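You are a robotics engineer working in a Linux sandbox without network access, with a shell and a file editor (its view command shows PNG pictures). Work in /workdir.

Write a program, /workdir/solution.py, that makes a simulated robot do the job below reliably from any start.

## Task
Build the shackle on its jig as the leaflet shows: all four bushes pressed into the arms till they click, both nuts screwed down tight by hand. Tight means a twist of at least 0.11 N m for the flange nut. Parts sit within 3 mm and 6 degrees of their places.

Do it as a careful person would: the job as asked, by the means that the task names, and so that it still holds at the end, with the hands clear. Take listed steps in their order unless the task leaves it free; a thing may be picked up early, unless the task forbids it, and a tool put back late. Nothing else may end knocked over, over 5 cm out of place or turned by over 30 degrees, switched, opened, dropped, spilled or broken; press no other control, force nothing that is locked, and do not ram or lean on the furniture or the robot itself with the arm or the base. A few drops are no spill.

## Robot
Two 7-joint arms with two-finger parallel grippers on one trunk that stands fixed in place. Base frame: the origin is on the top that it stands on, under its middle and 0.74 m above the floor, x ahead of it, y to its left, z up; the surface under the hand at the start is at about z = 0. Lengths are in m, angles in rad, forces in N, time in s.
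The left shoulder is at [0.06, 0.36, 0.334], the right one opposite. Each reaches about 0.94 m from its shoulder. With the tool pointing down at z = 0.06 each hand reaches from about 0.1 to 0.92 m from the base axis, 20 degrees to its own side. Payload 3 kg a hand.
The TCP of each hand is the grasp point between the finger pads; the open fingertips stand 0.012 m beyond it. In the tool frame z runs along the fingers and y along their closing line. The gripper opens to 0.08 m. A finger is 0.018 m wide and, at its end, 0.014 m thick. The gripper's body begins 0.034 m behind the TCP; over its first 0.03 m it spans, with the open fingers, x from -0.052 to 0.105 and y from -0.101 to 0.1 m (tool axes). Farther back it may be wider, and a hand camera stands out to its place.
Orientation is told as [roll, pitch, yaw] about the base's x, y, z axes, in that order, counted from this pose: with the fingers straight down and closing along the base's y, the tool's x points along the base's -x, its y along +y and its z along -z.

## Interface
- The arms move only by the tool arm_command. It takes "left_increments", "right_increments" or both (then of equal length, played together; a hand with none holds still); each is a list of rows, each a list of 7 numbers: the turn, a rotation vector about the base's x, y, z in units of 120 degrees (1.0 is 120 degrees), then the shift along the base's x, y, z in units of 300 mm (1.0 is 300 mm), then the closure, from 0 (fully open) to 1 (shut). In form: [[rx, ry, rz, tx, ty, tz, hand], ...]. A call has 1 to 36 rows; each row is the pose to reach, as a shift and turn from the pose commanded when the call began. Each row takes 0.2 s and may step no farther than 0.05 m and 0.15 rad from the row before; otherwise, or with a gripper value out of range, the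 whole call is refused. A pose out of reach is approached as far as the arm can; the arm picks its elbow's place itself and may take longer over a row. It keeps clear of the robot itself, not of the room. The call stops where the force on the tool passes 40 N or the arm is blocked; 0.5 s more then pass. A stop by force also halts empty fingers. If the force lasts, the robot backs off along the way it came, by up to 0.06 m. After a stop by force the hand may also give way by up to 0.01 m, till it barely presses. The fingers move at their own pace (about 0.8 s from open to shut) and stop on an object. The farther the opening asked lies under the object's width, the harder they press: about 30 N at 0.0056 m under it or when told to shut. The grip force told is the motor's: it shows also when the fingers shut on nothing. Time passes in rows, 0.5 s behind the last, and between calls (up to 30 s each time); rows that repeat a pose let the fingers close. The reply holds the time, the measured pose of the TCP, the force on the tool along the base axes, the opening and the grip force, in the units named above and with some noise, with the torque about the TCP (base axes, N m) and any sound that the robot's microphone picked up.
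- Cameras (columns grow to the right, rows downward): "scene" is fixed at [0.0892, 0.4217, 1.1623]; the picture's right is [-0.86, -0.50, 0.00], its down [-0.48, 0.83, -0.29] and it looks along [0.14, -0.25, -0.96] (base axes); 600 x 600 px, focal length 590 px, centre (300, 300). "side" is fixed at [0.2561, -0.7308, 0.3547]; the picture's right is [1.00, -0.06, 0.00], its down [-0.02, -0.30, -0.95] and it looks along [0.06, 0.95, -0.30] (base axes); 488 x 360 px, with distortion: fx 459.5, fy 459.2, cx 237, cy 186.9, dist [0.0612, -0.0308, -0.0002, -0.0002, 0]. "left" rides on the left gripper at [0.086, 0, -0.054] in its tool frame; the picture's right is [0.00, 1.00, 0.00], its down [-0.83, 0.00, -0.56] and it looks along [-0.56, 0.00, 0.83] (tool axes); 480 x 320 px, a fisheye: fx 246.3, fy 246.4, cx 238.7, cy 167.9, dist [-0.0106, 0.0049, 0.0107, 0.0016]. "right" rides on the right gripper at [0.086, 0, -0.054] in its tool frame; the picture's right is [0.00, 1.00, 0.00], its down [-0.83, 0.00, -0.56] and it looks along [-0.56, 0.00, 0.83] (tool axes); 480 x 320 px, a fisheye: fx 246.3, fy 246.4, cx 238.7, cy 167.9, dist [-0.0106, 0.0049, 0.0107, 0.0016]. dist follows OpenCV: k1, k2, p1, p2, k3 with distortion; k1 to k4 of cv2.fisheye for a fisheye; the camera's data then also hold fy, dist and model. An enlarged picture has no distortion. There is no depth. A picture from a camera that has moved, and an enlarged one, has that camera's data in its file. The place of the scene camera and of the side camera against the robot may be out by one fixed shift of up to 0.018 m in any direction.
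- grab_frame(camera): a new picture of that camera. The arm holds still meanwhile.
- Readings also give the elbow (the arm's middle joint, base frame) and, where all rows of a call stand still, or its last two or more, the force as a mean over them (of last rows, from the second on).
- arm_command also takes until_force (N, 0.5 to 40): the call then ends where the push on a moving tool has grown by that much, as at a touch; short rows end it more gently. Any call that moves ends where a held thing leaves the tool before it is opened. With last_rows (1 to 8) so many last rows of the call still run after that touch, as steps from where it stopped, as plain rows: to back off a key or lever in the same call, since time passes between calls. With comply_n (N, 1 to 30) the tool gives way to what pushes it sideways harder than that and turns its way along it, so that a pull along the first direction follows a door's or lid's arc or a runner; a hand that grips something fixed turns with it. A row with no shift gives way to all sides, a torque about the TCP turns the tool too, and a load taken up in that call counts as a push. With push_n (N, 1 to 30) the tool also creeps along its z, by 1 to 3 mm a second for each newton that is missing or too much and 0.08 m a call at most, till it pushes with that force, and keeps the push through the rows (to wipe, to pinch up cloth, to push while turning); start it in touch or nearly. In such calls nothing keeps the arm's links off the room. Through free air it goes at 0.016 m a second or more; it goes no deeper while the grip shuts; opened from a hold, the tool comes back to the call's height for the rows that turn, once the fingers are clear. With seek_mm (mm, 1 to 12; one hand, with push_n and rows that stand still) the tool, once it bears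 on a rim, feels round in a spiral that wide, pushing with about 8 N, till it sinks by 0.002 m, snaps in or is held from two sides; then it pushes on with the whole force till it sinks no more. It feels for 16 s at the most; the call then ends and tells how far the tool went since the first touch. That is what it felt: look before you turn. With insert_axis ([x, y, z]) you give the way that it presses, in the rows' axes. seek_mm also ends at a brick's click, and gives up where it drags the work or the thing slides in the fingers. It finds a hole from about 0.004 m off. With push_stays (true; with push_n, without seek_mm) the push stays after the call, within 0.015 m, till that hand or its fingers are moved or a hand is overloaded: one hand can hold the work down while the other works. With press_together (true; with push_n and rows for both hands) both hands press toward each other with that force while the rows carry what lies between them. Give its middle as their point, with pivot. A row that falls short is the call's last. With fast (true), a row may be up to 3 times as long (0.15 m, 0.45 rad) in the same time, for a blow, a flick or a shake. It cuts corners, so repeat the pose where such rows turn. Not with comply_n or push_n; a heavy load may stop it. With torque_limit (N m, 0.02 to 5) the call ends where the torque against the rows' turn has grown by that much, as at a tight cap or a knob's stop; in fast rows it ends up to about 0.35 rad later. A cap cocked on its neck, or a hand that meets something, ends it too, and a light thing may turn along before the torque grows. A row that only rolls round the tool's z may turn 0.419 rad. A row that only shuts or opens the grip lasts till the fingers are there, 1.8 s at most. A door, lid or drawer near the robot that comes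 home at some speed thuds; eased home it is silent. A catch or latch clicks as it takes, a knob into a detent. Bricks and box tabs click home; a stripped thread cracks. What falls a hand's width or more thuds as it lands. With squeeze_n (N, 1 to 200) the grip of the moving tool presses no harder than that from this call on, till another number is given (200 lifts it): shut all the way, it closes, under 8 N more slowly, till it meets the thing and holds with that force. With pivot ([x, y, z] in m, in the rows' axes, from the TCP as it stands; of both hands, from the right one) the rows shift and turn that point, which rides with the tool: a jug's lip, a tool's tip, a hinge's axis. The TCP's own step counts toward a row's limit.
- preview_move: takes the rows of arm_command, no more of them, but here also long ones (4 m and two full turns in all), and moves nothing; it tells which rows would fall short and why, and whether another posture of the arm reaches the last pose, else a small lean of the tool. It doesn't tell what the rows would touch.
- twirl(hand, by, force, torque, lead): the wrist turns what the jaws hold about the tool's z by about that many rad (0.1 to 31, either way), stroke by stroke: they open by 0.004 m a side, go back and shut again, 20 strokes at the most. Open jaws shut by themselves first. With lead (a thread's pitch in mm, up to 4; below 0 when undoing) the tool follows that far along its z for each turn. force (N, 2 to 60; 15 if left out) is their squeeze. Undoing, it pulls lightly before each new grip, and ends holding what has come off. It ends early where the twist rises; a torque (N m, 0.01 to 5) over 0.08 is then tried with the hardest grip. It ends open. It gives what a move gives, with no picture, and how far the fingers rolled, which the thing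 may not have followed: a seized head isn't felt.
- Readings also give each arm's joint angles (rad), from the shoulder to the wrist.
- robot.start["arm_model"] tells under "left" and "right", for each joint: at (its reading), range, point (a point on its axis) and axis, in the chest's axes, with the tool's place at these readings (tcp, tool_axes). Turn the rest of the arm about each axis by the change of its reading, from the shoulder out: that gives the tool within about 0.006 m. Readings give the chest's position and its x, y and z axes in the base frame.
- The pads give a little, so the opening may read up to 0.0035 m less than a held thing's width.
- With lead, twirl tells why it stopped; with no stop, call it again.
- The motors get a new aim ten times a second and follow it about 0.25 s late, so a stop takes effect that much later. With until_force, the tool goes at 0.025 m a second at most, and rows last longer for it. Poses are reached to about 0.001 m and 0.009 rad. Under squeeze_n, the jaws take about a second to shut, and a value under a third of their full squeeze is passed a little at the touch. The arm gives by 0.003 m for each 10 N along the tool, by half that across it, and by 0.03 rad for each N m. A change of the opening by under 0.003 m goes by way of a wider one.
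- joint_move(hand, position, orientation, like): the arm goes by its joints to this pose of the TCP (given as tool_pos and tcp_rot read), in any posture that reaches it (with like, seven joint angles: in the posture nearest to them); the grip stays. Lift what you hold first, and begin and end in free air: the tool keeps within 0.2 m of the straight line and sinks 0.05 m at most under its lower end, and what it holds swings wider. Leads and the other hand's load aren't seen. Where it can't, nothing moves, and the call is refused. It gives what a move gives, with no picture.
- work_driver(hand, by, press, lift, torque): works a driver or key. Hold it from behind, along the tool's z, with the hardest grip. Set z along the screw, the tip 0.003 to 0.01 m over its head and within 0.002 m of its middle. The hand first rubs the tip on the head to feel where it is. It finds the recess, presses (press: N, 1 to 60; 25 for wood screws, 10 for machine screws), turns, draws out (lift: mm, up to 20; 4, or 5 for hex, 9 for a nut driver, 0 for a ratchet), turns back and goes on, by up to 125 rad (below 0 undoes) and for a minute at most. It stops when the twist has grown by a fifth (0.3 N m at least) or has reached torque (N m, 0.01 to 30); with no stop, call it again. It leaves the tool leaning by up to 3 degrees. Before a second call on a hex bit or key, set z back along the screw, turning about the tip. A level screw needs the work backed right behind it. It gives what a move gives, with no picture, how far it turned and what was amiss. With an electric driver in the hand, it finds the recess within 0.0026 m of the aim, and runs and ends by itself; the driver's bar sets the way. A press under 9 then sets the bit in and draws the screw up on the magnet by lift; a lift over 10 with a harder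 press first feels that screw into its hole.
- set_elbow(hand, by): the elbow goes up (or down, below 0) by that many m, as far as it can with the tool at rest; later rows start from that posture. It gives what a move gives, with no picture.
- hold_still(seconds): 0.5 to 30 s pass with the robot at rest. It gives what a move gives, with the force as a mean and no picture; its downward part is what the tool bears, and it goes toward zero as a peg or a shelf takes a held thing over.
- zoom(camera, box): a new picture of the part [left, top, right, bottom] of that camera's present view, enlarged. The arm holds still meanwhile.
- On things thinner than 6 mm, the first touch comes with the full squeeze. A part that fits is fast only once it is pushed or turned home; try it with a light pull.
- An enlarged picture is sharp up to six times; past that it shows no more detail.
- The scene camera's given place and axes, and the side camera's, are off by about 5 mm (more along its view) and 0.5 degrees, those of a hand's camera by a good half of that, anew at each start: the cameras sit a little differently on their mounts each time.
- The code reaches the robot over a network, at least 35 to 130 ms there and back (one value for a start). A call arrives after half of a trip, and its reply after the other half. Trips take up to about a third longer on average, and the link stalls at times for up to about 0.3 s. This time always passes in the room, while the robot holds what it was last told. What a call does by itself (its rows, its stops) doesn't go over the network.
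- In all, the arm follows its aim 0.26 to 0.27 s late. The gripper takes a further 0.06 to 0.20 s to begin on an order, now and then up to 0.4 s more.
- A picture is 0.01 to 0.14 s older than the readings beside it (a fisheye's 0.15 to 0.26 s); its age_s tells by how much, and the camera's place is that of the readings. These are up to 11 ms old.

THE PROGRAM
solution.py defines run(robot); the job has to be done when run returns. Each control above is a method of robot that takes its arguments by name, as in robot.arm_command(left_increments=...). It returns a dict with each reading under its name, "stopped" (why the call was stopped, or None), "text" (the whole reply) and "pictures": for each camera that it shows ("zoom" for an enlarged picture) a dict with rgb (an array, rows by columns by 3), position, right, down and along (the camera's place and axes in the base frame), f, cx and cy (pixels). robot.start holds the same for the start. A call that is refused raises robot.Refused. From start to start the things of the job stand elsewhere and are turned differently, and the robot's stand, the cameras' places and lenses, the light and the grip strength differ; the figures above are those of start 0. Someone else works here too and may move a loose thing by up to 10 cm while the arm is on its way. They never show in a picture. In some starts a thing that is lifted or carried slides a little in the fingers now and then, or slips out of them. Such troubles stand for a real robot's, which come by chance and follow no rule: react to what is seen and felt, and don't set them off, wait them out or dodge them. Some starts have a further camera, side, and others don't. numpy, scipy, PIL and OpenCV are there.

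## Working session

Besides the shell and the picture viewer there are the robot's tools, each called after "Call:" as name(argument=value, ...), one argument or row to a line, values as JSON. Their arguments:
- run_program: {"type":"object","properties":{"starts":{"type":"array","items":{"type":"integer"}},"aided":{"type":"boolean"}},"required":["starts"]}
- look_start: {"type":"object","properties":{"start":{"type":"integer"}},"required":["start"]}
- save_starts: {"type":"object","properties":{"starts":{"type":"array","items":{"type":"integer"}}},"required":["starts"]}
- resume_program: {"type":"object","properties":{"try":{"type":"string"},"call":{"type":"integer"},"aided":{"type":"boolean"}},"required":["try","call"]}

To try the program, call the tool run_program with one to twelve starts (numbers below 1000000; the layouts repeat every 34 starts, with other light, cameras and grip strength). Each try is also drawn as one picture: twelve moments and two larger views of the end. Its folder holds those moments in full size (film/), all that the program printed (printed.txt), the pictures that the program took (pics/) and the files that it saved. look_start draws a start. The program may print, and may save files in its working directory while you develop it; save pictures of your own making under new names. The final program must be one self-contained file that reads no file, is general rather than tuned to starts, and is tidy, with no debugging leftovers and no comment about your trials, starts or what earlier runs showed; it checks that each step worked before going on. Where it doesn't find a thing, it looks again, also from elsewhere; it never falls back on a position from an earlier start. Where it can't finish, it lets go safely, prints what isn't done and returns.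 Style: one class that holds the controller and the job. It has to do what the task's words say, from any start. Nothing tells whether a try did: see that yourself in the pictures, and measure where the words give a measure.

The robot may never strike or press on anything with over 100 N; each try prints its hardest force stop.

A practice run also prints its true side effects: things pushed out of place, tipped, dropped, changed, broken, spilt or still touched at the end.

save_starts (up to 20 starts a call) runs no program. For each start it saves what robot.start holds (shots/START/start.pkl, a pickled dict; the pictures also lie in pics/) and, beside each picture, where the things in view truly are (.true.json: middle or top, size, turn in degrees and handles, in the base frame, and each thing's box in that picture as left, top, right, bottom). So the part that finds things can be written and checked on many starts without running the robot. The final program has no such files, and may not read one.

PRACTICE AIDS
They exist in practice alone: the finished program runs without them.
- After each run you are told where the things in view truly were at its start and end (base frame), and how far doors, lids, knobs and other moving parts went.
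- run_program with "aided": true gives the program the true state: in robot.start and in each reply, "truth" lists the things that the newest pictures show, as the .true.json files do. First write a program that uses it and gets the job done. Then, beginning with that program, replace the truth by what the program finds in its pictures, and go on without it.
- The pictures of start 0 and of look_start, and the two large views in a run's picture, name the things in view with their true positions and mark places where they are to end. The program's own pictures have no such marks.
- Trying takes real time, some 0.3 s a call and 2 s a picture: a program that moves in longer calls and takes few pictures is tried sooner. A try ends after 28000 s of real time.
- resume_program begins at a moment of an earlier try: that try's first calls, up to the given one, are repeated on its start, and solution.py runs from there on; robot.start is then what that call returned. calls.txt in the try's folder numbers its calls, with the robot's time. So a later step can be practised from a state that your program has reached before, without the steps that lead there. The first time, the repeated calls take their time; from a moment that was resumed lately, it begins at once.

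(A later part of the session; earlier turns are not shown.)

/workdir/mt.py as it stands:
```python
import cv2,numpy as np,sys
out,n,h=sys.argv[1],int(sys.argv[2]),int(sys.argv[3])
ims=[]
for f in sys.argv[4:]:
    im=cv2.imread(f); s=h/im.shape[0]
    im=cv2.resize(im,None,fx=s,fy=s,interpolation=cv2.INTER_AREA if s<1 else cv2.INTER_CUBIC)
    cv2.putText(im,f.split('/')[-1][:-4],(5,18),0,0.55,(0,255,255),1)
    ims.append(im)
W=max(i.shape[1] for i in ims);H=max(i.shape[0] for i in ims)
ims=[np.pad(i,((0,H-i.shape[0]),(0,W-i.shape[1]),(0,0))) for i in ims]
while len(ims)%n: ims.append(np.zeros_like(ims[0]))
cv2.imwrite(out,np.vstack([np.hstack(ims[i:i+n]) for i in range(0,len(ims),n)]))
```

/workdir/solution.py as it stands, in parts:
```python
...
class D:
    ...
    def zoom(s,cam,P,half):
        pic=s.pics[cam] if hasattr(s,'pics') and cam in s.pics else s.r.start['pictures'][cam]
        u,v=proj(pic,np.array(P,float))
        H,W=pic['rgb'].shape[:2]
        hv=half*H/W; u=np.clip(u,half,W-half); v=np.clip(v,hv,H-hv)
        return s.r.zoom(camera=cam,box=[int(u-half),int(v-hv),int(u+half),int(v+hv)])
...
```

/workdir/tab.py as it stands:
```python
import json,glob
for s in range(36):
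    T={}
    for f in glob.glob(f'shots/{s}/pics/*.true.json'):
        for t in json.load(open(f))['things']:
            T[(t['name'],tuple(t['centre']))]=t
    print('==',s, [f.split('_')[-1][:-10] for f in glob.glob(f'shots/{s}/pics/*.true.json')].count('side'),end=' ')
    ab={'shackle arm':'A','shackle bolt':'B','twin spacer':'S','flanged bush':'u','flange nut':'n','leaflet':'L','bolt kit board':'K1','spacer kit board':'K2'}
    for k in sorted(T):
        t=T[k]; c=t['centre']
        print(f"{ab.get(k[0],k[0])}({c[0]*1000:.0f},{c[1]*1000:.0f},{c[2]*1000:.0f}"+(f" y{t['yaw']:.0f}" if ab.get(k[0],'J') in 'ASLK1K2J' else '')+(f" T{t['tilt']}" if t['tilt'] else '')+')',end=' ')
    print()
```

View /workdir/v/a.png

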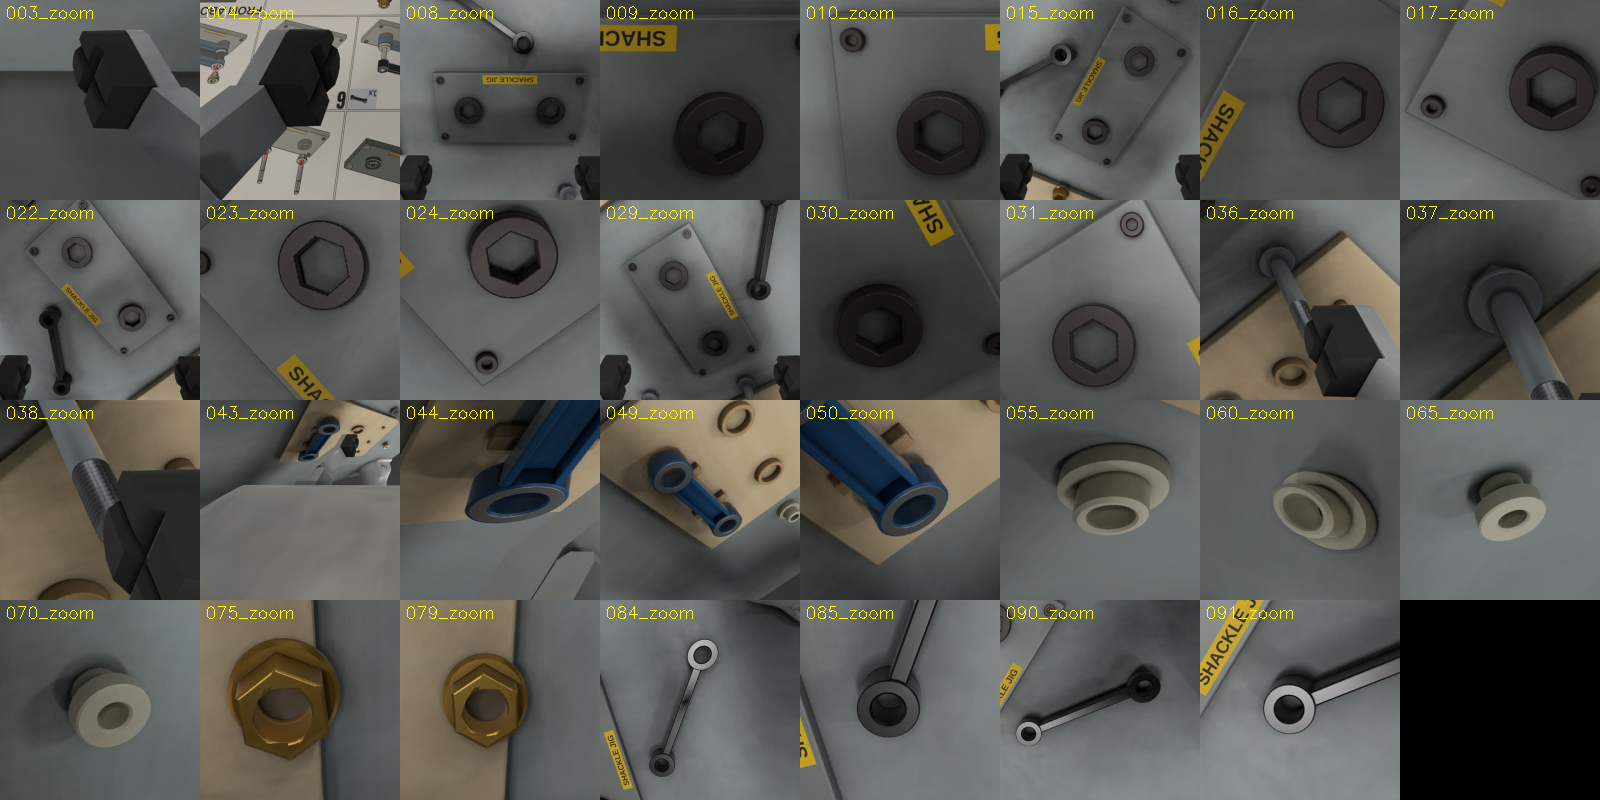

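```bash
cd /workdir; P=runs/007_start2/pics; python3 - <<'E'
import cv2,numpy as np
P='runs/007_start2/pics/'
ims=[]
for n,g in (('004',0.5),('024',0.7),('037',0.7),('050',0.8),('055',0.9),('075',0.8),('085',0.6),('038',0.6)):
    im=cv2.imread(P+n+'_zoom.png'); im=(255*(im/255.)**g).astype('u1'); ims.append(cv2.resize(im,(400,400),interpolation=cv2.INTER_AREA))
cv2.imwrite('v/a.png',np.vstack([np.hstack(ims[:4]),np.hstack(ims[4:])]))
E
```

```text
(no output)
```

View /workdir/v/a.png

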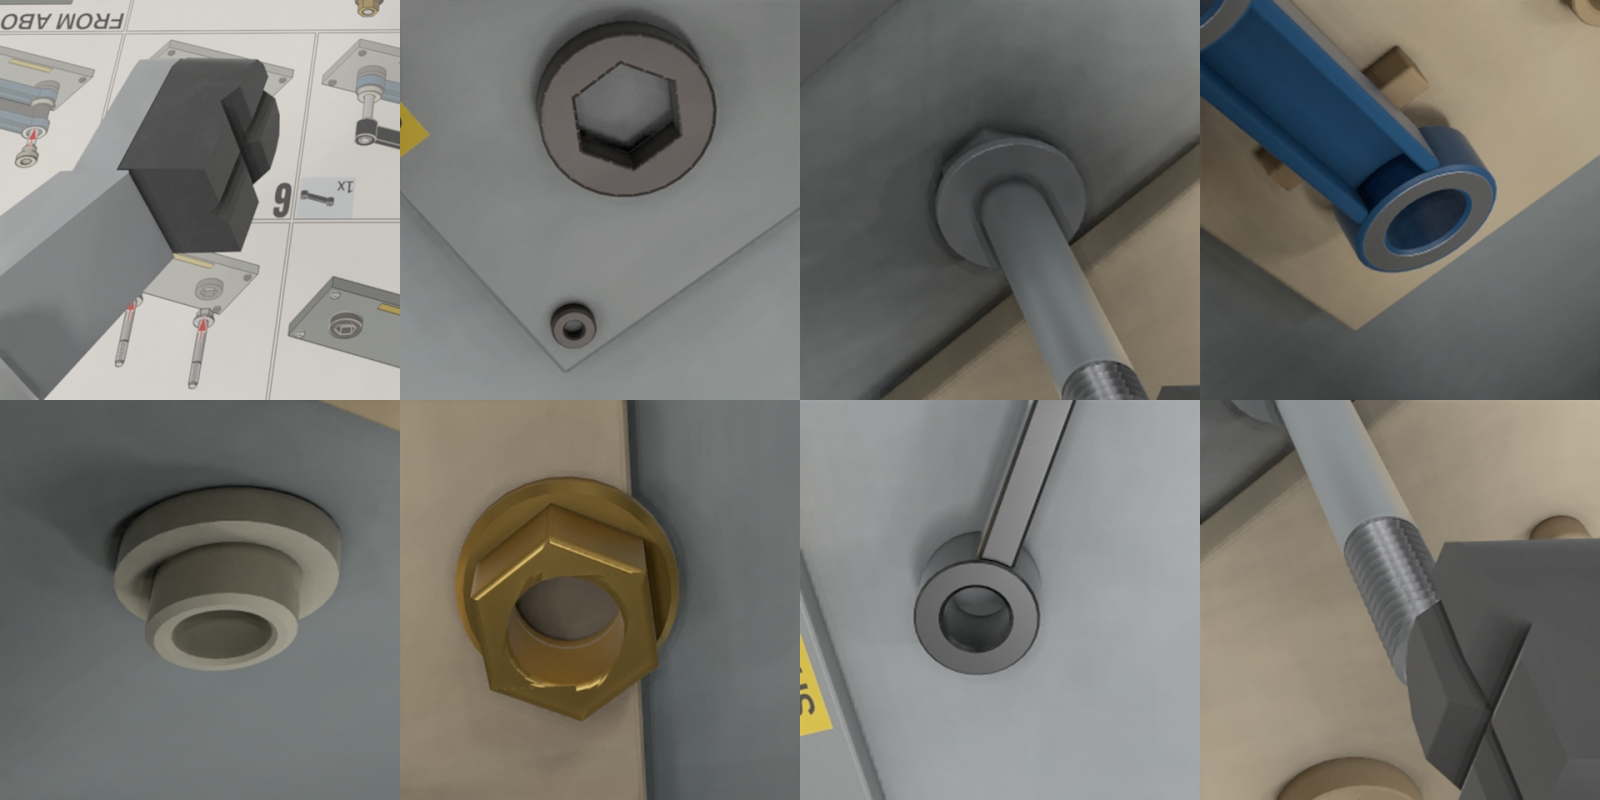

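```bash
cd /workdir; python3 - <<'E'
import pickle,numpy as np
np.set_printoptions(precision=4,suppress=True,linewidth=150)
L=pickle.load(open('runs/007_start2/log.pkl','rb'))
for i,z in enumerate(L):
    p,R=z['tool']
    if i%3==0: print(i,z['tag'],z['hand'],R.T@(z['position']-p),R.T@z['along'],R.T@z['right'],round(z['f']))
def back(z,u,v,h):
    d=z['along']+z['right']*(u-z['cx'])/z['f']+z['down']*(v-z['cy'])/z['f']
    return z['position']+d*(h-z['position'][2])/d[2]
import cv2
# rectified views of the jig
ims=[]
for i,h in ((2,0.012),(8,0.012),(9,0.021),(10,0.021)):
    z=L[i]
    if h<0.02: c=np.array([0.285,-0.21]); s=0.0004; n=300
    else: c=np.array([0.29,-0.21+(0.056 if i==9 else -0.056)]); s=0.00012; n=300
    X,Y=np.meshgrid(c[0]-(np.arange(2*n)-n)*s,c[1]-(np.arange(2*n)-n)*s,indexing='ij')
    d=np.stack([X,Y,0*X+h],-1)-z['position']
    u=z['cx']+z['f']*(d@z['right'])/(d@z['along']);v=z['cy']+z['f']*(d@z['down'])/(d@z['along'])
    im=cv2.remap(z['rgb'],u.astype('f4'),v.astype('f4'),1)[:,:,::-1]
    ims.append((255*(im/255.)**.7).astype('u1'))
cv2.imwrite('v/a.png',np.hstack([ims[0],ims[2]]))
E
```

```text
0 finger left [ 0.0871  0.0002 -0.0548] [-0.5615 -0.0006  0.8274] [-0.0004  1.      0.0005] 909
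3 jig left [ 0.0875  0.0003 -0.0546] [-0.5631 -0.0011  0.8263] [-0.0003  1.      0.0011] 1369
6 jig left [ 0.0872 -0.0009 -0.0545] [-0.5632  0.0011  0.8263] [ 0.0002  1.     -0.0011] 1276
9 jig left [ 0.0857 -0.0009 -0.0551] [-0.5624  0.0003  0.8269] [-0.0003  1.     -0.0006] 1299
12 jig left [ 0.0869  0.0011 -0.0551] [-0.5617 -0.0014  0.8273] [-0.0005  1.      0.0013] 1464
15 bolt left [ 0.0867  0.0008 -0.0548] [-0.562  -0.0007  0.8271] [-0.0006  1.      0.0004] 1791
18 arm left [ 0.0852  0.0006 -0.0547] [-0.5614 -0.001   0.8276] [-0.0017  0.9999  0.0001] 1080
21 bushinv left [ 0.0849  0.0008 -0.0545] [-0.5625 -0.0008  0.8268] [-0.0005  1.      0.0007] 1642
24 bush left [ 0.0867  0.0012 -0.0547] [-0.5624 -0.0009  0.827 ] [-0.0015  1.      0.0001] 1791
27 spacer right [ 0.0861  0.0004 -0.0541] [-0.5631  0.0007  0.8263] [-0.0005  1.     -0.0011] 726
30 spacer right [ 0.0855  0.     -0.0538] [-0.5616  0.0004  0.8274] [-0.      1.     -0.0004] 1791
```

View /workdir/v/a.png

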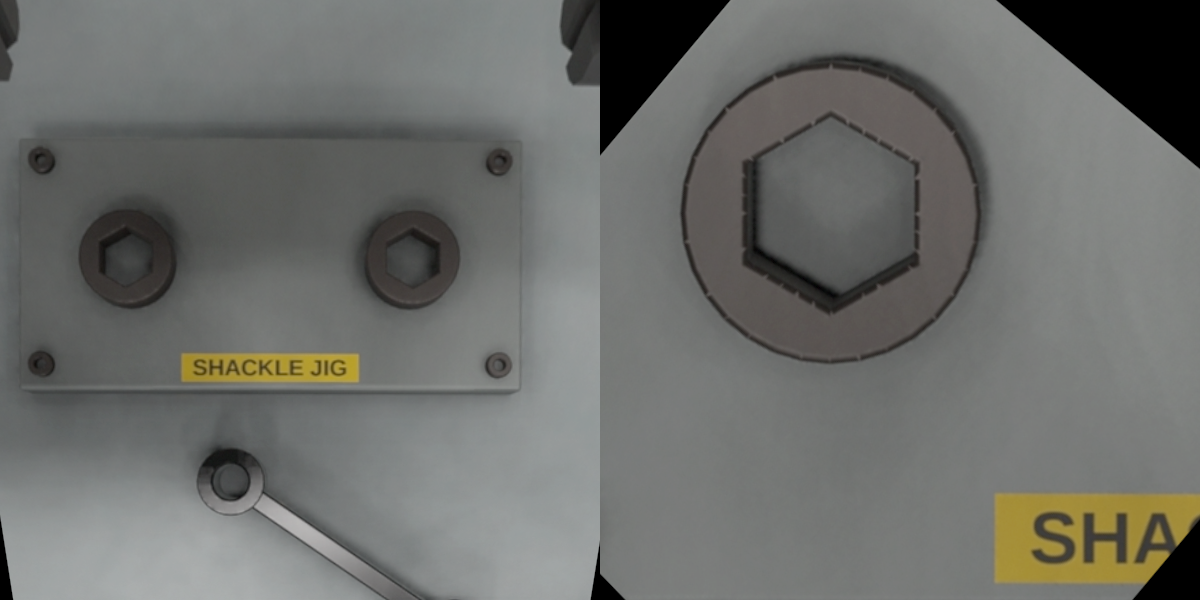

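```bash
mkdir -p /workdir/src; cd /workdir; cat > eng0.py <<'E'
import numpy as np, cv2
from scipy.spatial.transform import Rotation
MM=1e-3
def frame(rot=np.eye(3),org=(0,0,0)):
    T=np.eye(4);T[:3,:3]=rot;T[:3,3]=org;return T
def nudge(x): return frame(Rotation.from_rotvec(x[3:6]).as_matrix(),x[:3])
def apply(T,p): return np.asarray(p)@T[:3,:3].T+T[:3,3]
inv=np.linalg.inv
def ring(z,r,x=0,y=0,n=48):
    a=np.arange(n)*2*np.pi/n; c,s=np.cos(a),np.sin(a)
    return np.c_[x+r*c,y+r*s,z+0*a,-s,c,0*a]
def line(a,b,n=8):
    a,b=np.array(a,float),np.array(b,float); t=(np.arange(n)+.5)/n; t=.06+.88*t
    return np.c_[a+t[:,None]*(b-a),np.tile((b-a)/np.linalg.norm(b-a),(n,1))]
def loop(c,n=8): return np.vstack([line(c[i-1],c[i],n) for i in range(len(c))])
def hexa(z,af,x=0,ph=np.pi/6):
    a=ph+np.arange(6)*np.pi/3; r=af/np.sqrt(3); return np.c_[x+r*np.cos(a),r*np.sin(a),z+0*a]
def rect(z,x0,x1,y0,y1): return np.array([[x0,y0,z],[x1,y0,z],[x1,y1,z],[x0,y1,z]],float)
def px(pic,p): return p[...,:2]/p[...,2:]*pic['f']+[pic['cx'],pic['cy']]
def grads(pic,sig=1.0):
    if 'g' not in pic:
        im=cv2.GaussianBlur(np.log(pic['rgb'].astype('f4')+25),(0,0),sig)
        pic['g']=(cv2.Sobel(im,cv2.CV_32F,1,0)/8,cv2.Sobel(im,cv2.CV_32F,0,1)/8)
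    return pic['g']
def inside(sol,p,e=0.35):
    m=np.zeros(p.shape[:-1],bool)
    for s in sol:
        if s[0]=='t':
            _,x,ro,ri,z0,z1=s; r=np.hypot(p[...,0]-x,p[...,1]); m|=(r<ro-e)&((r>ri+e)|(ri==0))&(p[...,2]>z0+e)&(p[...,2]<z1-e)
        else:
            m|=np.all((p>np.array(s[1])+e)&(p<np.array(s[2])-e),-1)
    return m
ST=np.r_[0.6:20:0.7,20:110:2]
def outline(model,T):
    edges,sol,sil=model; eye=inv(T)[:3,3]/MM; E=[edges]
    for x,r,z0,z1 in sil:
        d=eye[:2]-[x,0]; b=np.arctan2(d[1],d[0]); c=np.arccos(min(1,r/np.linalg.norm(d)))
        for a in (b+c,b-c): E.append(line([x+r*np.cos(a),r*np.sin(a),z0],[x+r*np.cos(a),r*np.sin(a),z1],max(3,int((z1-z0)/2))))
    return np.vstack(E),eye
def visible(model,T):
    E,eye=outline(model,T); d=eye-E[:,:3]; d/=np.linalg.norm(d,axis=1)[:,None]
    return ~inside(model[1],E[:,None,:3]+ST[:,None]*d[:,None]).any(1)
def match(pic,T,E,R):
    P=apply(T,E[:,:3]*MM); uv=px(pic,P); t=px(pic,P+1e-4*E[:,3:]@T[:3,:3].T)-uv; t/=np.linalg.norm(t,axis=1)[:,None]+1e-12
    n=np.c_[-t[:,1],t[:,0]]; o=np.arange(-R,R+.1,.5)
    S=(uv[:,None]+o[:,None]*n[:,None]).astype('f4')
    gx,gy=[cv2.remap(g,S[...,0],S[...,1],cv2.INTER_LINEAR) for g in grads(pic)]
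    a=np.linalg.norm(gx*n[:,None,:1]+gy*n[:,None,1:],axis=-1)-np.linalg.norm(gx*t[:,None,:1]+gy*t[:,None,1:],axis=-1)
    a=np.maximum(a,0); pk=np.zeros_like(a); pk[:,1:-1]=a[:,1:-1]*((a[:,1:-1]>=a[:,:-2])&(a[:,1:-1]>a[:,2:]))
    s=pk/(pk+0.03)*np.exp(-(o/R)**2); k=np.clip(s.argmax(1),1,len(o)-2); i=np.arange(len(k))
    l,c,r=a[i,k-1],a[i,k],a[i,k+1]; off=o[k]+.5*np.clip(.5*(l-r)/np.minimum(l-2*c+r,-1e-9),-.5,.5)
    return n,(n*uv).sum(1)+off,s[i,k],off
def fit(build,x0,pics,scale,reaches=(30,20,12,8,5,3,3,2,2),prior=None,verbose=False):
    """build(x) -> model, [T_cam_part]"""
    x=np.array(x0,float); scale=np.array(scale,float)
    for R in reaches:
        m,Ts=build(x); M=[]
        for pic,T in zip(pics,Ts):
            v=visible(m,T); E=outline(m,T)[0][v]; M.append((v,)+match(pic,T,E,R))
        def res(x):
            m,Ts=build(x)
            return np.concatenate([(px(p,apply(T,outline(m,T)[0][k[0],:3]*MM))*k[1]).sum(1)-k[2] for p,T,k in zip(pics,Ts,M)])
        w0=np.concatenate([k[3] for k in M]); r=res(x)
        J=np.stack([(res(x+1e-3*scale[i]*np.eye(len(x))[i])-r)/1e-3 for i in range(len(x))],1)
        d=np.zeros(len(x))
        for c in (R,R/2,R/3,R/3):
            w=w0/(1+((r+J@d)/c)**2)**2
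            d=-np.linalg.solve(J.T@(w[:,None]*J)+np.eye(len(x))*R,J.T@(w*r)+R*(x-x0)/scale)
        x=x+d*scale
    r=r+J@d
    if verbose: print('rms',np.sqrt((w*r*r).sum()/w.sum()).round(3),'score',w0.mean().round(3),[k[3].mean().round(2) for k in M])
    return x
def draw(pic,m,T,S=480,g=0.7):
    im=(255*(pic['rgb'][:,:,::-1]/255.)**g).astype('u1').copy(); k=S/im.shape[0]; im=cv2.resize(im,None,fx=k,fy=k,interpolation=cv2.INTER_CUBIC)
    E=outline(m,T)[0][visible(m,T)]
    for u,v in (px(pic,apply(T,E[:,:3]*MM))+.5)*k-.5:
        if abs(u)<5000 and abs(v)<5000: cv2.circle(im,(int(u*16),int(v*16)),16,(0,255,0),-1,cv2.LINE_AA,4)
    return im
def campose(z): return frame(np.c_[z['right'],z['down'],z['along']],z['position'])
def ortho(T):
    U,_,V=np.linalg.svd(T[:3,:3]); return frame(U@V,T[:3,3])
MOUNT=ortho(frame(np.array([[0,1,0],[-.827,0,-.5623],[-.5623,0,.827]]).T,[.086,0,-.054]))
def Rz(a): return Rotation.from_euler('z',a).as_matrix()
E
cat > fitjig.py <<'E'
from eng0 import *
import pickle
np.set_printoptions(precision=3,suppress=True,linewidth=150)
L=pickle.load(open('runs/007_start2/log.pkl','rb')); pics=[z for z in L if z['tag']=='jig']
def jig(d):
    sx,ro,af,zt,px_,py,sr,sz,lx,l0,l1=d
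    E=[]
    for s in (-1,1):
        E+=[ring(zt,ro,s*sx),loop(hexa(zt,af,s*sx))]
        for t in (-1,1): E+=[ring(sz,sr,s*px_,t*py,16)]
    E+=[loop(rect(12,-lx,lx,l0,l1),12),loop(rect(12,-100,100,-50,50),20)]
    return np.vstack(E),[],[]
d0=[56,18,20,21,91,41,4.7,16,35,35,46]
for src in ('cam','tool'):
  for dof in (0,1):
    base=[ortho(campose(z)) if src=='cam' else frame(z['tool'][1],z['tool'][0])@MOUNT for z in pics]
    def build(x):
        P=frame(Rz(x[2]),[x[0],x[1],0]); C=nudge(x[3:9])
        return jig(x[9:]),[inv(b@C)@P for b in base]
    x0=np.r_[0.301,-0.198,np.pi/2,np.zeros(6),d0]
    sc=np.r_[.01,.01,.05,[.003]*3,[.005]*3,[1e-4 if not dof else 1]*11]
    x=fit(lambda x:(build(x)[0],build(x)[1][::3]),x0,pics[::3],sc,reaches=(25,15,10,6,4))
    x=fit(build,x,pics,sc,reaches=(12,8,5,4,3,3,3),verbose=True)
    print(src,x[:2]*1000,np.degrees(x[2]),x[3:6]*1000,np.degrees(x[6:9]),x[9:])
    if src=='cam': m,Ts=build(x); cv2.imwrite('v/a.png',np.hstack([draw(pics[i],m,Ts[i]) for i in (0,5,7)])); np.save('cal_left.npy',x)
E
python3 fitjig.py
```

```text
rms 0.545 score 0.383 [np.float64(0.69), np.float64(0.19), np.float64(0.23), np.float64(0.73), np.float64(0.19), np.float64(0.21), np.float64(0.75), np.float64(0.21), np.float64(0.23), np.float64(0.72), np.float64(0.18), np.float64(0.26)]
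cam [ 299.196 -199.829] 89.9044488048741 [ 0.858 -0.904 -1.262] [-0.22  -0.567 -0.163] [56.  18.  20.  21.  91.  41.   4.7 16.  35.  35.  46. ]
rms 0.473 score 0.431 [np.float64(0.74), np.float64(0.25), np.float64(0.28), np.float64(0.78), np.float64(0.25), np.float64(0.29), np.float64(0.79), np.float64(0.25), np.float64(0.26), np.float64(0.77), np.float64(0.25), np.float64(0.27)]
cam [ 299.127 -199.746] 89.91835004878617 [-0.485 -1.006 -0.561] [-0.175 -0.296 -0.117] [55.656 18.077 20.344 20.541 90.981 40.428  5.414 13.429 35.463 35.887 46.91 ]
rms 0.537 score 0.388 [np.float64(0.7), np.float64(0.19), np.float64(0.24), np.float64(0.73), np.float64(0.2), np.float64(0.23), np.float64(0.76), np.float64(0.22), np.float64(0.23), np.float64(0.73), np.float64(0.18), np.float64(0.26)]
tool [ 300.191 -199.84 ] 89.9019204054084 [ 0.113  0.582 -2.362] [ 0.066 -0.408 -0.108] [56.  18.  20.  21.  91.  41.   4.7 16.  35.  35.  46. ]
rms 0.458 score 0.435 [np.float64(0.74), np.float64(0.24), np.float64(0.28), np.float64(0.78), np.float64(0.26), np.float64(0.29), np.float64(0.79), np.float64(0.26), np.float64(0.28), np.float64(0.77), np.float64(0.25), np.float64(0.28)]
tool [ 300.1   -199.793] 89.90299129317614 [-0.588 -0.28  -1.653] [-0.038 -0.264 -0.098] [55.752 18.086 20.392 20.287 91.121 40.462  5.364 13.067 35.437 35.997 47.02 ]
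```

View /workdir/v/a.png

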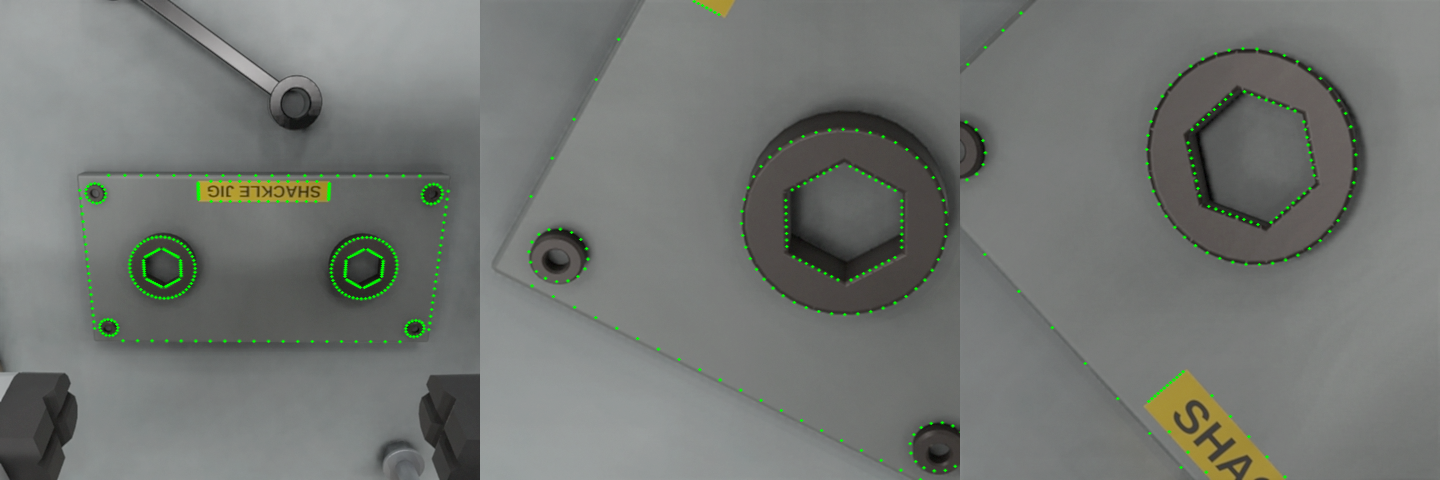

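```bash
cd /workdir
cat > mo0.py <<'E'
import numpy as np, cv2, pickle, time
from scipy.spatial.transform import Rotation
MM=1e-3
inv=np.linalg.inv
def frame(rot=np.eye(3),org=(0,0,0)):
    T=np.eye(4);T[:3,:3]=rot;T[:3,3]=org;return T
def shift(x=0,y=0,z=0): return frame(org=(x,y,z))
def turn(ax,a): return frame(Rotation.from_euler(ax,a).as_matrix())
def apply(T,p): return np.asarray(p)@T[:3,:3].T+T[:3,3]
DOWN=frame(np.diag([-1.,1,-1]))
MOUNT=shift(.086,0,-.054)@turn('y',-0.597)@turn('z',np.pi/2)
def tool(p,yaw=0,pitch=0): return shift(*p)@turn('z',yaw)@turn('y',pitch)@DOWN
rad=np.radians
class D:
    def __init__(s,robot):
        s.r=robot; s.last=robot.start; s.g={'left':0,'right':0}; s.log=[]
        try:
            s.arm={h:{k:np.array(v) for k,v in m.items()} for h,m in robot.start['arm_model'].items()}
            s.lens={h:robot.start['pictures'][h] for h in s.g}
        except KeyError:
            print('no model',robot.start.keys()); raise
        s.chest=np.array(s.last['chest position']); s.mount={h:MOUNT for h in s.g}
    def pose(s,h): return frame(Rotation.from_euler('xyz',s.last[h+'_tcp_rot']).as_matrix(),s.last[h+'_tool_pos'])@DOWN
    def chain(s,h,q):
        m=s.arm[h]; n=len(q); R=np.tile(np.eye(3),(n,1,1)); t=np.tile(s.chest,(n,1)); P=np.zeros((n,7,3)); A=P.copy()
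        for i in range(7):
            P[:,i]=R@m['point'][i]+t; A[:,i]=R@m['axis'][i]
            R=R@Rotation.from_rotvec(np.outer(q[:,i]-m['at'][i],m['axis'][i])).as_matrix(); t=P[:,i]-R@m['point'][i]
        T=np.tile(np.eye(4),(n,1,1)); T[:,:3,:3]=R@m['tool_axes'].T; T[:,:3,3]=R@m['tcp']+t
        return P,A,T
    def solve(s,h,G,q,it=50):
        lo,hi=(s.arm[h]['range']+[.05,-.05]).T; q=q.copy()
        for k in range(it):
            P,A,T=s.chain(h,q)
            e=np.c_[G[:,:3,3]-T[:,:3,3],.2*Rotation.from_matrix(G[:,:3,:3]@T[:,:3,:3].transpose(0,2,1)).as_rotvec()]
            J=np.concatenate([np.cross(A,T[:,None,:3,3]-P),.2*A],2).transpose(0,2,1)
            pull=-.1*q*[0,0,1,0,.3,0,0]*(k<it-12)
            for _ in range(2):
                dq=pull+(J.transpose(0,2,1)@np.linalg.solve(J@J.transpose(0,2,1)+2e-4*np.eye(6),e[...,None]-J@pull[...,None]))[...,0]
                J=J*~(((q>=hi)&(dq>0))|((q<=lo)&(dq<0)))[:,None]
            q=np.clip(q+dq*np.minimum(1,.4/(np.abs(dq).max(1,keepdims=True)+1e-9)),lo,hi)
        return q,np.linalg.norm(e,axis=1)<5e-4
    def ik(s,h,G):
        b=s.arm[h]['point'][0]; d=G[:3,3]-.15*G[:3,2]-b; q1=np.arctan2(d[1],d[0])*s.arm[h]['axis'][0][2]
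        q=np.array([[q1,.3,0,2.2,0,.7,q7] for q7 in (-2.8,-.8,1.2)])
        q,ok=s.solve(h,np.array([G]*3),q)
        if not ok.any(): return None
        q=q[ok]; return q[np.argmin(np.abs(q[:,2])+.3*np.abs(q[:,4]))]
    def rows(s,h,path,step=.048,ang=.14):
        T0=s.pose(h); prev=T0; out=[]; last=np.zeros(3)
        for T in path:
            rv=Rotation.from_matrix(T[:3,:3]@prev[:3,:3].T).as_rotvec(); d=T[:3,3]-prev[:3,3]
            n=max(1,int(np.ceil(max(np.linalg.norm(d)/step,np.linalg.norm(rv)/ang))))
            for k in range(1,n+1):
                r=(Rotation.from_rotvec(rv*k/n)*Rotation.from_matrix(prev[:3,:3]@T0[:3,:3].T)).as_rotvec()
                out.append([*map(float,r/rad(120)),*map(float,(prev[:3,3]+d*k/n-T0[:3,3])/.3),float(s.g[h])])
            prev=T
        return out
    def glide(s,h,path,step=.048,hold=0,**kw):
        rows=s.rows(h,path,step); rows+=[rows[-1]]*hold
        if len(rows)>36:
            k=len(path)//2; s.glide(h,path[:k],step,**kw); return s.glide(h,path[k:],step,hold,**kw)
        s.last=s.r.arm_command(**{h+'_increments':rows},**kw)
        for k,v in s.last.items():
            if 'out of reach' in k: print('SHORT',v)
        return s.last
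    def travel(s,h,G,z=0.2,hold=1):
        T=s.pose(h)
        if T[2,3]<z-.02: s.glide(h,[shift(z=z-T[2,3])@T])
        H=shift(z=max(0,z-G[2,3]))@G; q=s.ik(h,G)
        if q is None: print('no ik',G[:3,3]); return False
        q=s.solve(h,H[None],q[None])[0][0]; q0=np.array(s.last[h+'_joint angles'])
        n=int(np.abs(q-q0).max()/.3)+1
        path=s.chain(h,np.linspace(q0,q,n+1)[1:])[2]; path[:,2,3]=np.maximum(path[:,2,3],z); path[-1]=H
        s.glide(h,list(path)+[G],hold=hold)
        e=np.linalg.norm(s.pose(h)[:3,3]-G[:3,3])
        if e>.003 or s.last['stopped']: print('off',e,s.last['stopped'],np.round(s.solve(h,G[None],q[None])[0][0],2),s.last[h+'_joint angles'])
        return True
    def look(s,h,P,r,tag=''):
        C=s.pose(h)@s.mount[h]; x,y,z=apply(inv(C),P); L=s.lens[h]
        rr=np.hypot(x,y)+1e-9; t=np.arctan2(rr,z); u,v=L['cx']+L['f']*t*x/rr,L['cy']+L['f']*t*y/rr
        half=max(8,L['f']*r/np.linalg.norm([x,y,z])); u=np.clip(u,half,480-half); v=np.clip(v,half,320-half)
        rep=s.r.zoom(camera=h,box=[int(u-half),int(v-half),int(u+half),int(v+half)])
        z=rep['pictures']['zoom']; z.update(tool=s.pose(h),tools={k:s.pose(k) for k in s.g},tag=tag,hand=h,truth=rep.get('truth'),width=s.last[h+'_gripper_width']); s.log.append(z); return z
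def view(P,yaw,pitch,dist,off=0.0):
    T=tool((0,0,0),rad(yaw),rad(pitch)); c=apply(T@MOUNT,[0,-dist*np.sin(off),dist*np.cos(off)])
    return shift(*(np.array(P)-c))@T
E
cat mo0.py - > solution.py <<'E'
def run(robot):
    d=D(robot); t0=time.time()
    d.travel('right',tool((.25,-.62,.4)))
    J=np.array([0.30,-0.2,0.02])
    for h in ('left','right'):
        for yaw,pi in ((0,30),(-80,10),(-160,10),(80,10),(-40,-10)):
            if h=='right': yaw=-yaw
            if d.travel(h,view(J+[0,0,0],yaw,pi,0.25)):
                d.look(h,J,0.11,'jig'); d.look(h,J+[0,.056,0],0.03,'jig'); d.look(h,J-[0,.056,0],0.03,'jig')
        if h=='left':
            B=np.array([0.294,-0.055,0.046])
            for yaw in (-90,-130):
              if d.travel(h,tool(B+[0.03*np.cos(rad(yaw))*-1,0.03*np.sin(rad(yaw))*-1,.075],rad(yaw),rad(-45))):
                d.look(h,B,.06,'bolt'); d.look(h,B-[0,0,.035],.022,'bolt'); d.look(h,B+[0,0,.025],.03,'bolt')
            A=np.array([0.426,0.085,0.027])
            for yaw in (0,-80):
              if d.travel(h,view(A,yaw,0,0.2)): d.look(h,A,0.085,'arm'); d.look(h,A+[0,0.056,0],0.03,'arm')
            for U,tag in (([0.356,0.243,0.01],'bushinv'),([0.169,0.114,0.01],'bush'),([0.132,-0.023,0.007],'nut')):
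                for yaw,pi in ((-60,15),(-120,-22)):
                    if d.travel(h,view(U,yaw,pi,0.16,0.1)): d.look(h,U,0.023,tag)
            d.travel(h,tool((.25,.62,.4)))
    U=np.array([0.183,-0.231,0.011])
    for yaw,pi in ((60,30),(140,20),(100,10)):
        if d.travel('right',view(U,yaw,pi,0.2,0.1)): d.look('right',U,0.08,'spacer');d.look('right',U+[0.031,0.046,0],0.022,'spacer')
    d.travel('right',tool((.3,-.3,.35)))
    P=np.array([.38,.15,.25]); d.travel('left',tool(P,rad(0)))
    for yaw in (0,90,-90):
        d.travel('left',tool(P,rad(yaw)))
        d.travel('right',view(P+[0,0,.06],90,-56,.30),z=.3); d.look('right',P+[0,0,.09],.15,'grip'); d.look('right',P+[0,0,.02],.06,'grip')
    print(time.time()-t0)
    pickle.dump(d.log,open('log.pkl','wb'))
E
```

```text
(no output)
```

Call:
run_program(
  starts=[2],
  aided=true,
)

```text
start 2: the program ran to its end; ended at 151 s after 99 calls; force stops 0; side effects: none; picture: runs/008_start2/film.png
truly, at the start (base frame, m): shackle arm middle [0.426, 0.085, 0.027], turned -88.0 degrees; shackle arm middle [0.394, -0.477, 0.027], turned -87.0 degrees; shackle bolt middle [0.294, -0.055, 0.046], turned -87.0 degrees; shackle bolt middle [0.441, -0.105, 0.046], turned -162.0 degrees; twin spacer middle [0.183, -0.231, 0.011], turned 56.0 degrees; flanged bush middle [0.356, 0.243, 0.01], turned 3.0 degrees; flanged bush middle [0.169, 0.114, 0.01], turned -140.0 degrees; flanged bush middle [0.328, -0.45, 0.022], turned -113.0 degrees; flanged bush middle [0.25, -0.526, 0.022], turned -110.0 degrees; flange nut middle [0.132, -0.023, 0.007], turned 137.0 degrees; flange nut middle [0.307, -0.375, 0.019], turned 98.0 degrees; leaflet middle [0.596, -0.276, 0.133], turned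 -89.0 degrees; spacer kit board middle [0.322, -0.481, 0.01], turned -87.0 degrees; bolt kit board middle [0.354, 0.083, 0.01], turned -88.0 degrees
truly, at the end (base frame, m): shackle arm middle [0.426, 0.085, 0.027], turned -88.0 degrees; shackle arm middle [0.394, -0.477, 0.027], turned -87.0 degrees; shackle bolt middle [0.294, -0.055, 0.046], turned -87.0 degrees; shackle bolt middle [0.441, -0.105, 0.046], turned -162.0 degrees; twin spacer middle [0.183, -0.231, 0.011], turned 56.0 degrees; flanged bush middle [0.356, 0.243, 0.01], turned 3.0 degrees; flanged bush middle [0.169, 0.114, 0.01], turned -140.0 degrees; flanged bush middle [0.328, -0.45, 0.022], turned -113.0 degrees; flanged bush middle [0.25, -0.526, 0.022], turned -110.0 degrees; flange nut middle [0.132, -0.023, 0.007], turned 137.0 degrees; flange nut middle [0.307, -0.375, 0.019], turned 98.0 degrees; bolt kit board middle [0.354, 0.083, 0.01], turned -88.0 degrees; leaflet middle [0.596, -0.276, 0.133], turned -89.0 degrees
SHORT row 19 (row 19: joint 4 at its end (1 is at the shoulder); short by 0.025 m and 0.087 rad)
off 0.17312832678281773 None [ 2.5  -0.8  -1.47  2.96  1.71 -0.45 -2.88] [0.553, -0.698, 0.56, 3.033, 1.571, 0.518, -2.075]
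no ik [ 0.23853392 -0.25157616  0.1609648 ]
no ik [ 0.15782361 -0.2098745   0.1286584 ]
no ik [ 0.18092751 -0.21924634  0.13257793]
210.5724594593048
```

```bash
cd /workdir; python3 - <<'E'
from eng0 import *
import pickle
L=pickle.load(open('runs/008_start2/log.pkl','rb'))
print([(i,z['tag']) for i,z in enumerate(L) if z['tag']!='jig'])
ims=[]
for z in [z for z in L if z['tag']=='grip'][::2]:
    T=inv(z['tool']@MOUNT)@z['tools']['left']
    eye=inv(T)[:3,3]; print(eye)
    ax=0 if abs(eye[1])>abs(eye[0]) else 1
    s=0.5; n=520
    A,Z=np.meshgrid((np.arange(n)-n/2)*s,np.arange(n)*s-230)
    P=np.zeros((n,n,3));P[...,ax]=A;P[...,2]=Z
    uv=px(z,apply(T,P*MM)).astype('f4')
    im=cv2.remap(z['rgb'],uv[...,0],uv[...,1],1)[:,:,::-1]; im=(255*(im/255.)**.7).astype('u1')
    ov=im.copy()
    for k in range(-120,121,20): cv2.line(ov,(int(k/s+n/2),0),(int(k/s+n/2),n),(0,0,255) if k==0 else (0,255,0),1); cv2.putText(im,str(k),(int(k/s+n/2)-8,12),0,.35,(0,255,255))
    for k in range(-220,21,20): cv2.line(ov,(0,int((k+230)/s)),(n,int((k+230)/s)),(0,0,255) if k==0 else (0,255,0),1); cv2.putText(im,str(k),(2,int((k+230)/s)),0,.35,(0,255,255))
    ims.append(cv2.addWeighted(im,.8,ov,.2,0))
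cv2.imwrite('v/a.png',np.hstack(ims))
E
```

```text
[(15, 'bolt'), (16, 'bolt'), (17, 'bolt'), (18, 'bolt'), (19, 'bolt'), (20, 'bolt'), (21, 'arm'), (22, 'arm'), (23, 'arm'), (24, 'arm'), (25, 'bushinv'), (26, 'bushinv'), (27, 'bush'), (28, 'bush'), (29, 'nut'), (30, 'nut'), (43, 'spacer'), (44, 'spacer'), (45, 'grip'), (46, 'grip'), (47, 'grip'), (48, 'grip'), (49, 'grip'), (50, 'grip')]
[-0.00083863 -0.3012392  -0.05630801]
[ 2.99290044e-01  2.28170965e-04 -6.00616479e-02]
[-0.30070335 -0.0015787  -0.05763229]
```

View /workdir/v/a.png

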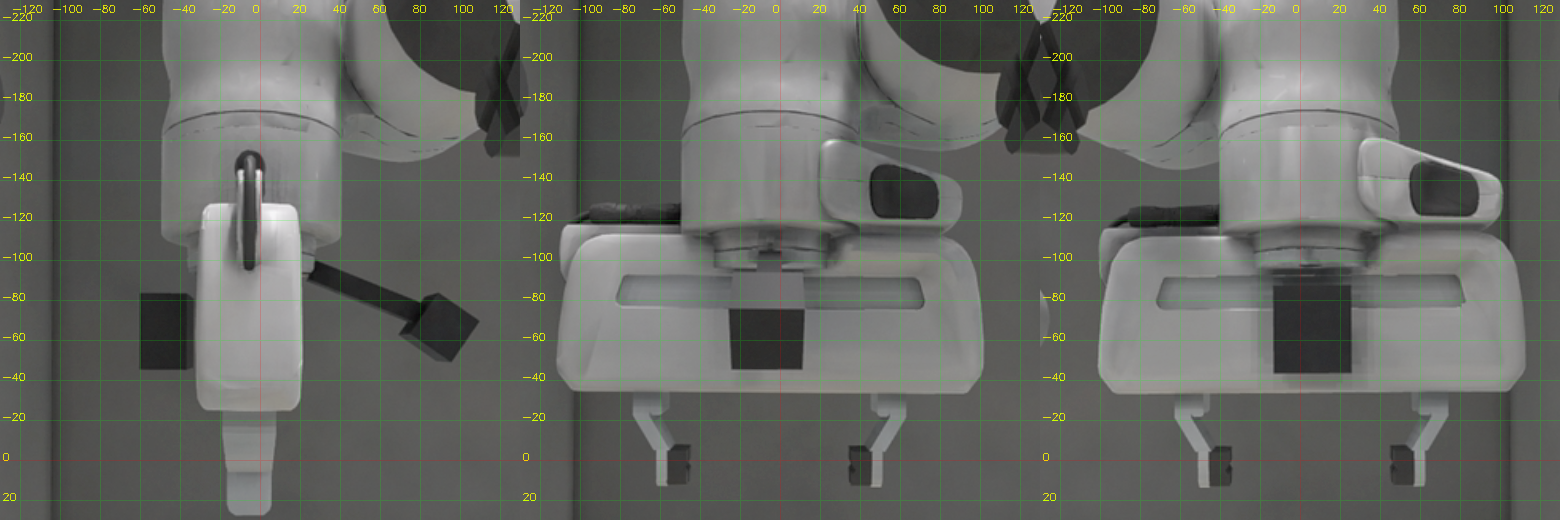

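```bash
cd /workdir
cat > fitjig.py <<'E'
from eng0 import *
import pickle
np.set_printoptions(precision=2,suppress=True,linewidth=170)
L=pickle.load(open('runs/008_start2/log.pkl','rb'))
for z in L: z['cx']-=.5; z['cy']-=.5
def jig(d):
    ro,af,zt,px_,py,sr,sz,lx,l0,l1,hx,hy,lz,rb=d
    E=[];S=[];sil=[]
    for s in (-1,1):
        E+=[ring(zt,ro,s*56),loop(hexa(zt,af,s*56)),ring(12,rb,s*56)]; S+=[('t',s*56,18,10.5,12,21)]; sil+=[(s*56,rb,13,19)]
        for t in (-1,1): E+=[ring(sz,sr,s*px_,t*py,16)]
    E+=[loop(rect(lz,-lx,lx,l0,l1),12),loop(rect(12,-hx,hx,-hy,hy),10)]
    return np.vstack(E),S,sil
d0=[18,20,21,91,41,2.5,16,35.5,36,47,100,50,12.2,18]
H={'left':0,'right':1}
pics=[z for z in L if z['tag']=='jig']
for dof in (0,1):
    def build(x):
        out=[]
        for z in pics:
            k=H[z['hand']]*10; y=x[k:k+10]
            out.append(inv(z['tool']@MOUNT@nudge(y[4:10]))@frame(Rz(y[3]),y[:3]))
        return jig(x[20:]),out
    x0=np.r_[np.tile(np.r_[0.30,-0.2,0,np.pi/2,np.zeros(6)],2),d0]
    sc=np.r_[np.tile(np.r_[.01,.01,.002,.05,[.003]*3,[.005]*3],2),[1e-4 if not dof else 1]*len(d0)]
    if not dof:
        x=fit(lambda x:(build(x)[0],build(x)[1][::3]),x0,pics[::3],sc,reaches=(25,15,10,6,4))
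    x=fit(build,x,pics,sc,reaches=(8,5,4,3,3,3),verbose=False)
    for k in (0,10): print(x[k:k+3]*1000,np.degrees(x[k+3]).round(2),x[k+4:k+7]*1000,np.degrees(x[k+7:k+10]))
    print(x[20:])
m,Ts=build(x); cv2.imwrite('v/a.png',np.hstack([draw(pics[i],m,Ts[i]) for i in (3,14,22)])); np.save('cal.npy',x)
for z,T in zip(pics,Ts):
    y=fit(lambda y:(m,[frame(org=[y[0],y[1],0])@T]),[0,0],[z],[.001,.001],reaches=(4,3,3)); print(y*1000,end='')
E
python3 fitjig.py
```

```text
[ 299.85 -200.08   -0.7 ] 89.82 [-0.33 -1.24 -2.09] [-0.21 -0.38 -0.07]
[ 300.02 -199.84   -0.01] 90.33 [ 4.62 -3.22 -0.68] [-0.45 -0.02 -0.04]
[ 18.   20.   21.   91.   41.    2.5  16.   35.5  36.   47.  100.   50.   12.2  18. ]
[ 299.89 -200.08   -0.37] 89.95 [-0.83 -0.43 -2.3 ] [ 0.01 -0.27 -0.12]
[ 300.07 -199.89    1.02] 90.32 [ 4.05 -2.13 -1.74] [-0.22  0.11  0.04]
[ 18.19  20.57  19.87  91.48  40.72   2.63  14.9   35.46  36.08  47.08 100.63  49.57  12.01  18.32]
[0.12 0.03][ 0.05 -0.22][ 0.07 -0.05][0.19 0.15][ 0.09 -0.01][-0.07  0.01][0.04 0.17][-0.06  0.03][-0.11  0.13][-0.1   0.04][-0.21 -0.12][-0.14 -0.04][ 0.09 -0.01][-0.07 -0.14][ 0.1  -0.04][ 0.2  -0.01][ 0.01 -0.07][0.05 0.04][0.03 0.06][-0.12  0.05][-0.06 -0.04][0.16 0.01][0.15 0.12][ 0.06 -0.2 ][-0.02  0.08][ 0.04 -0.07][-0.13 -0.06]
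```

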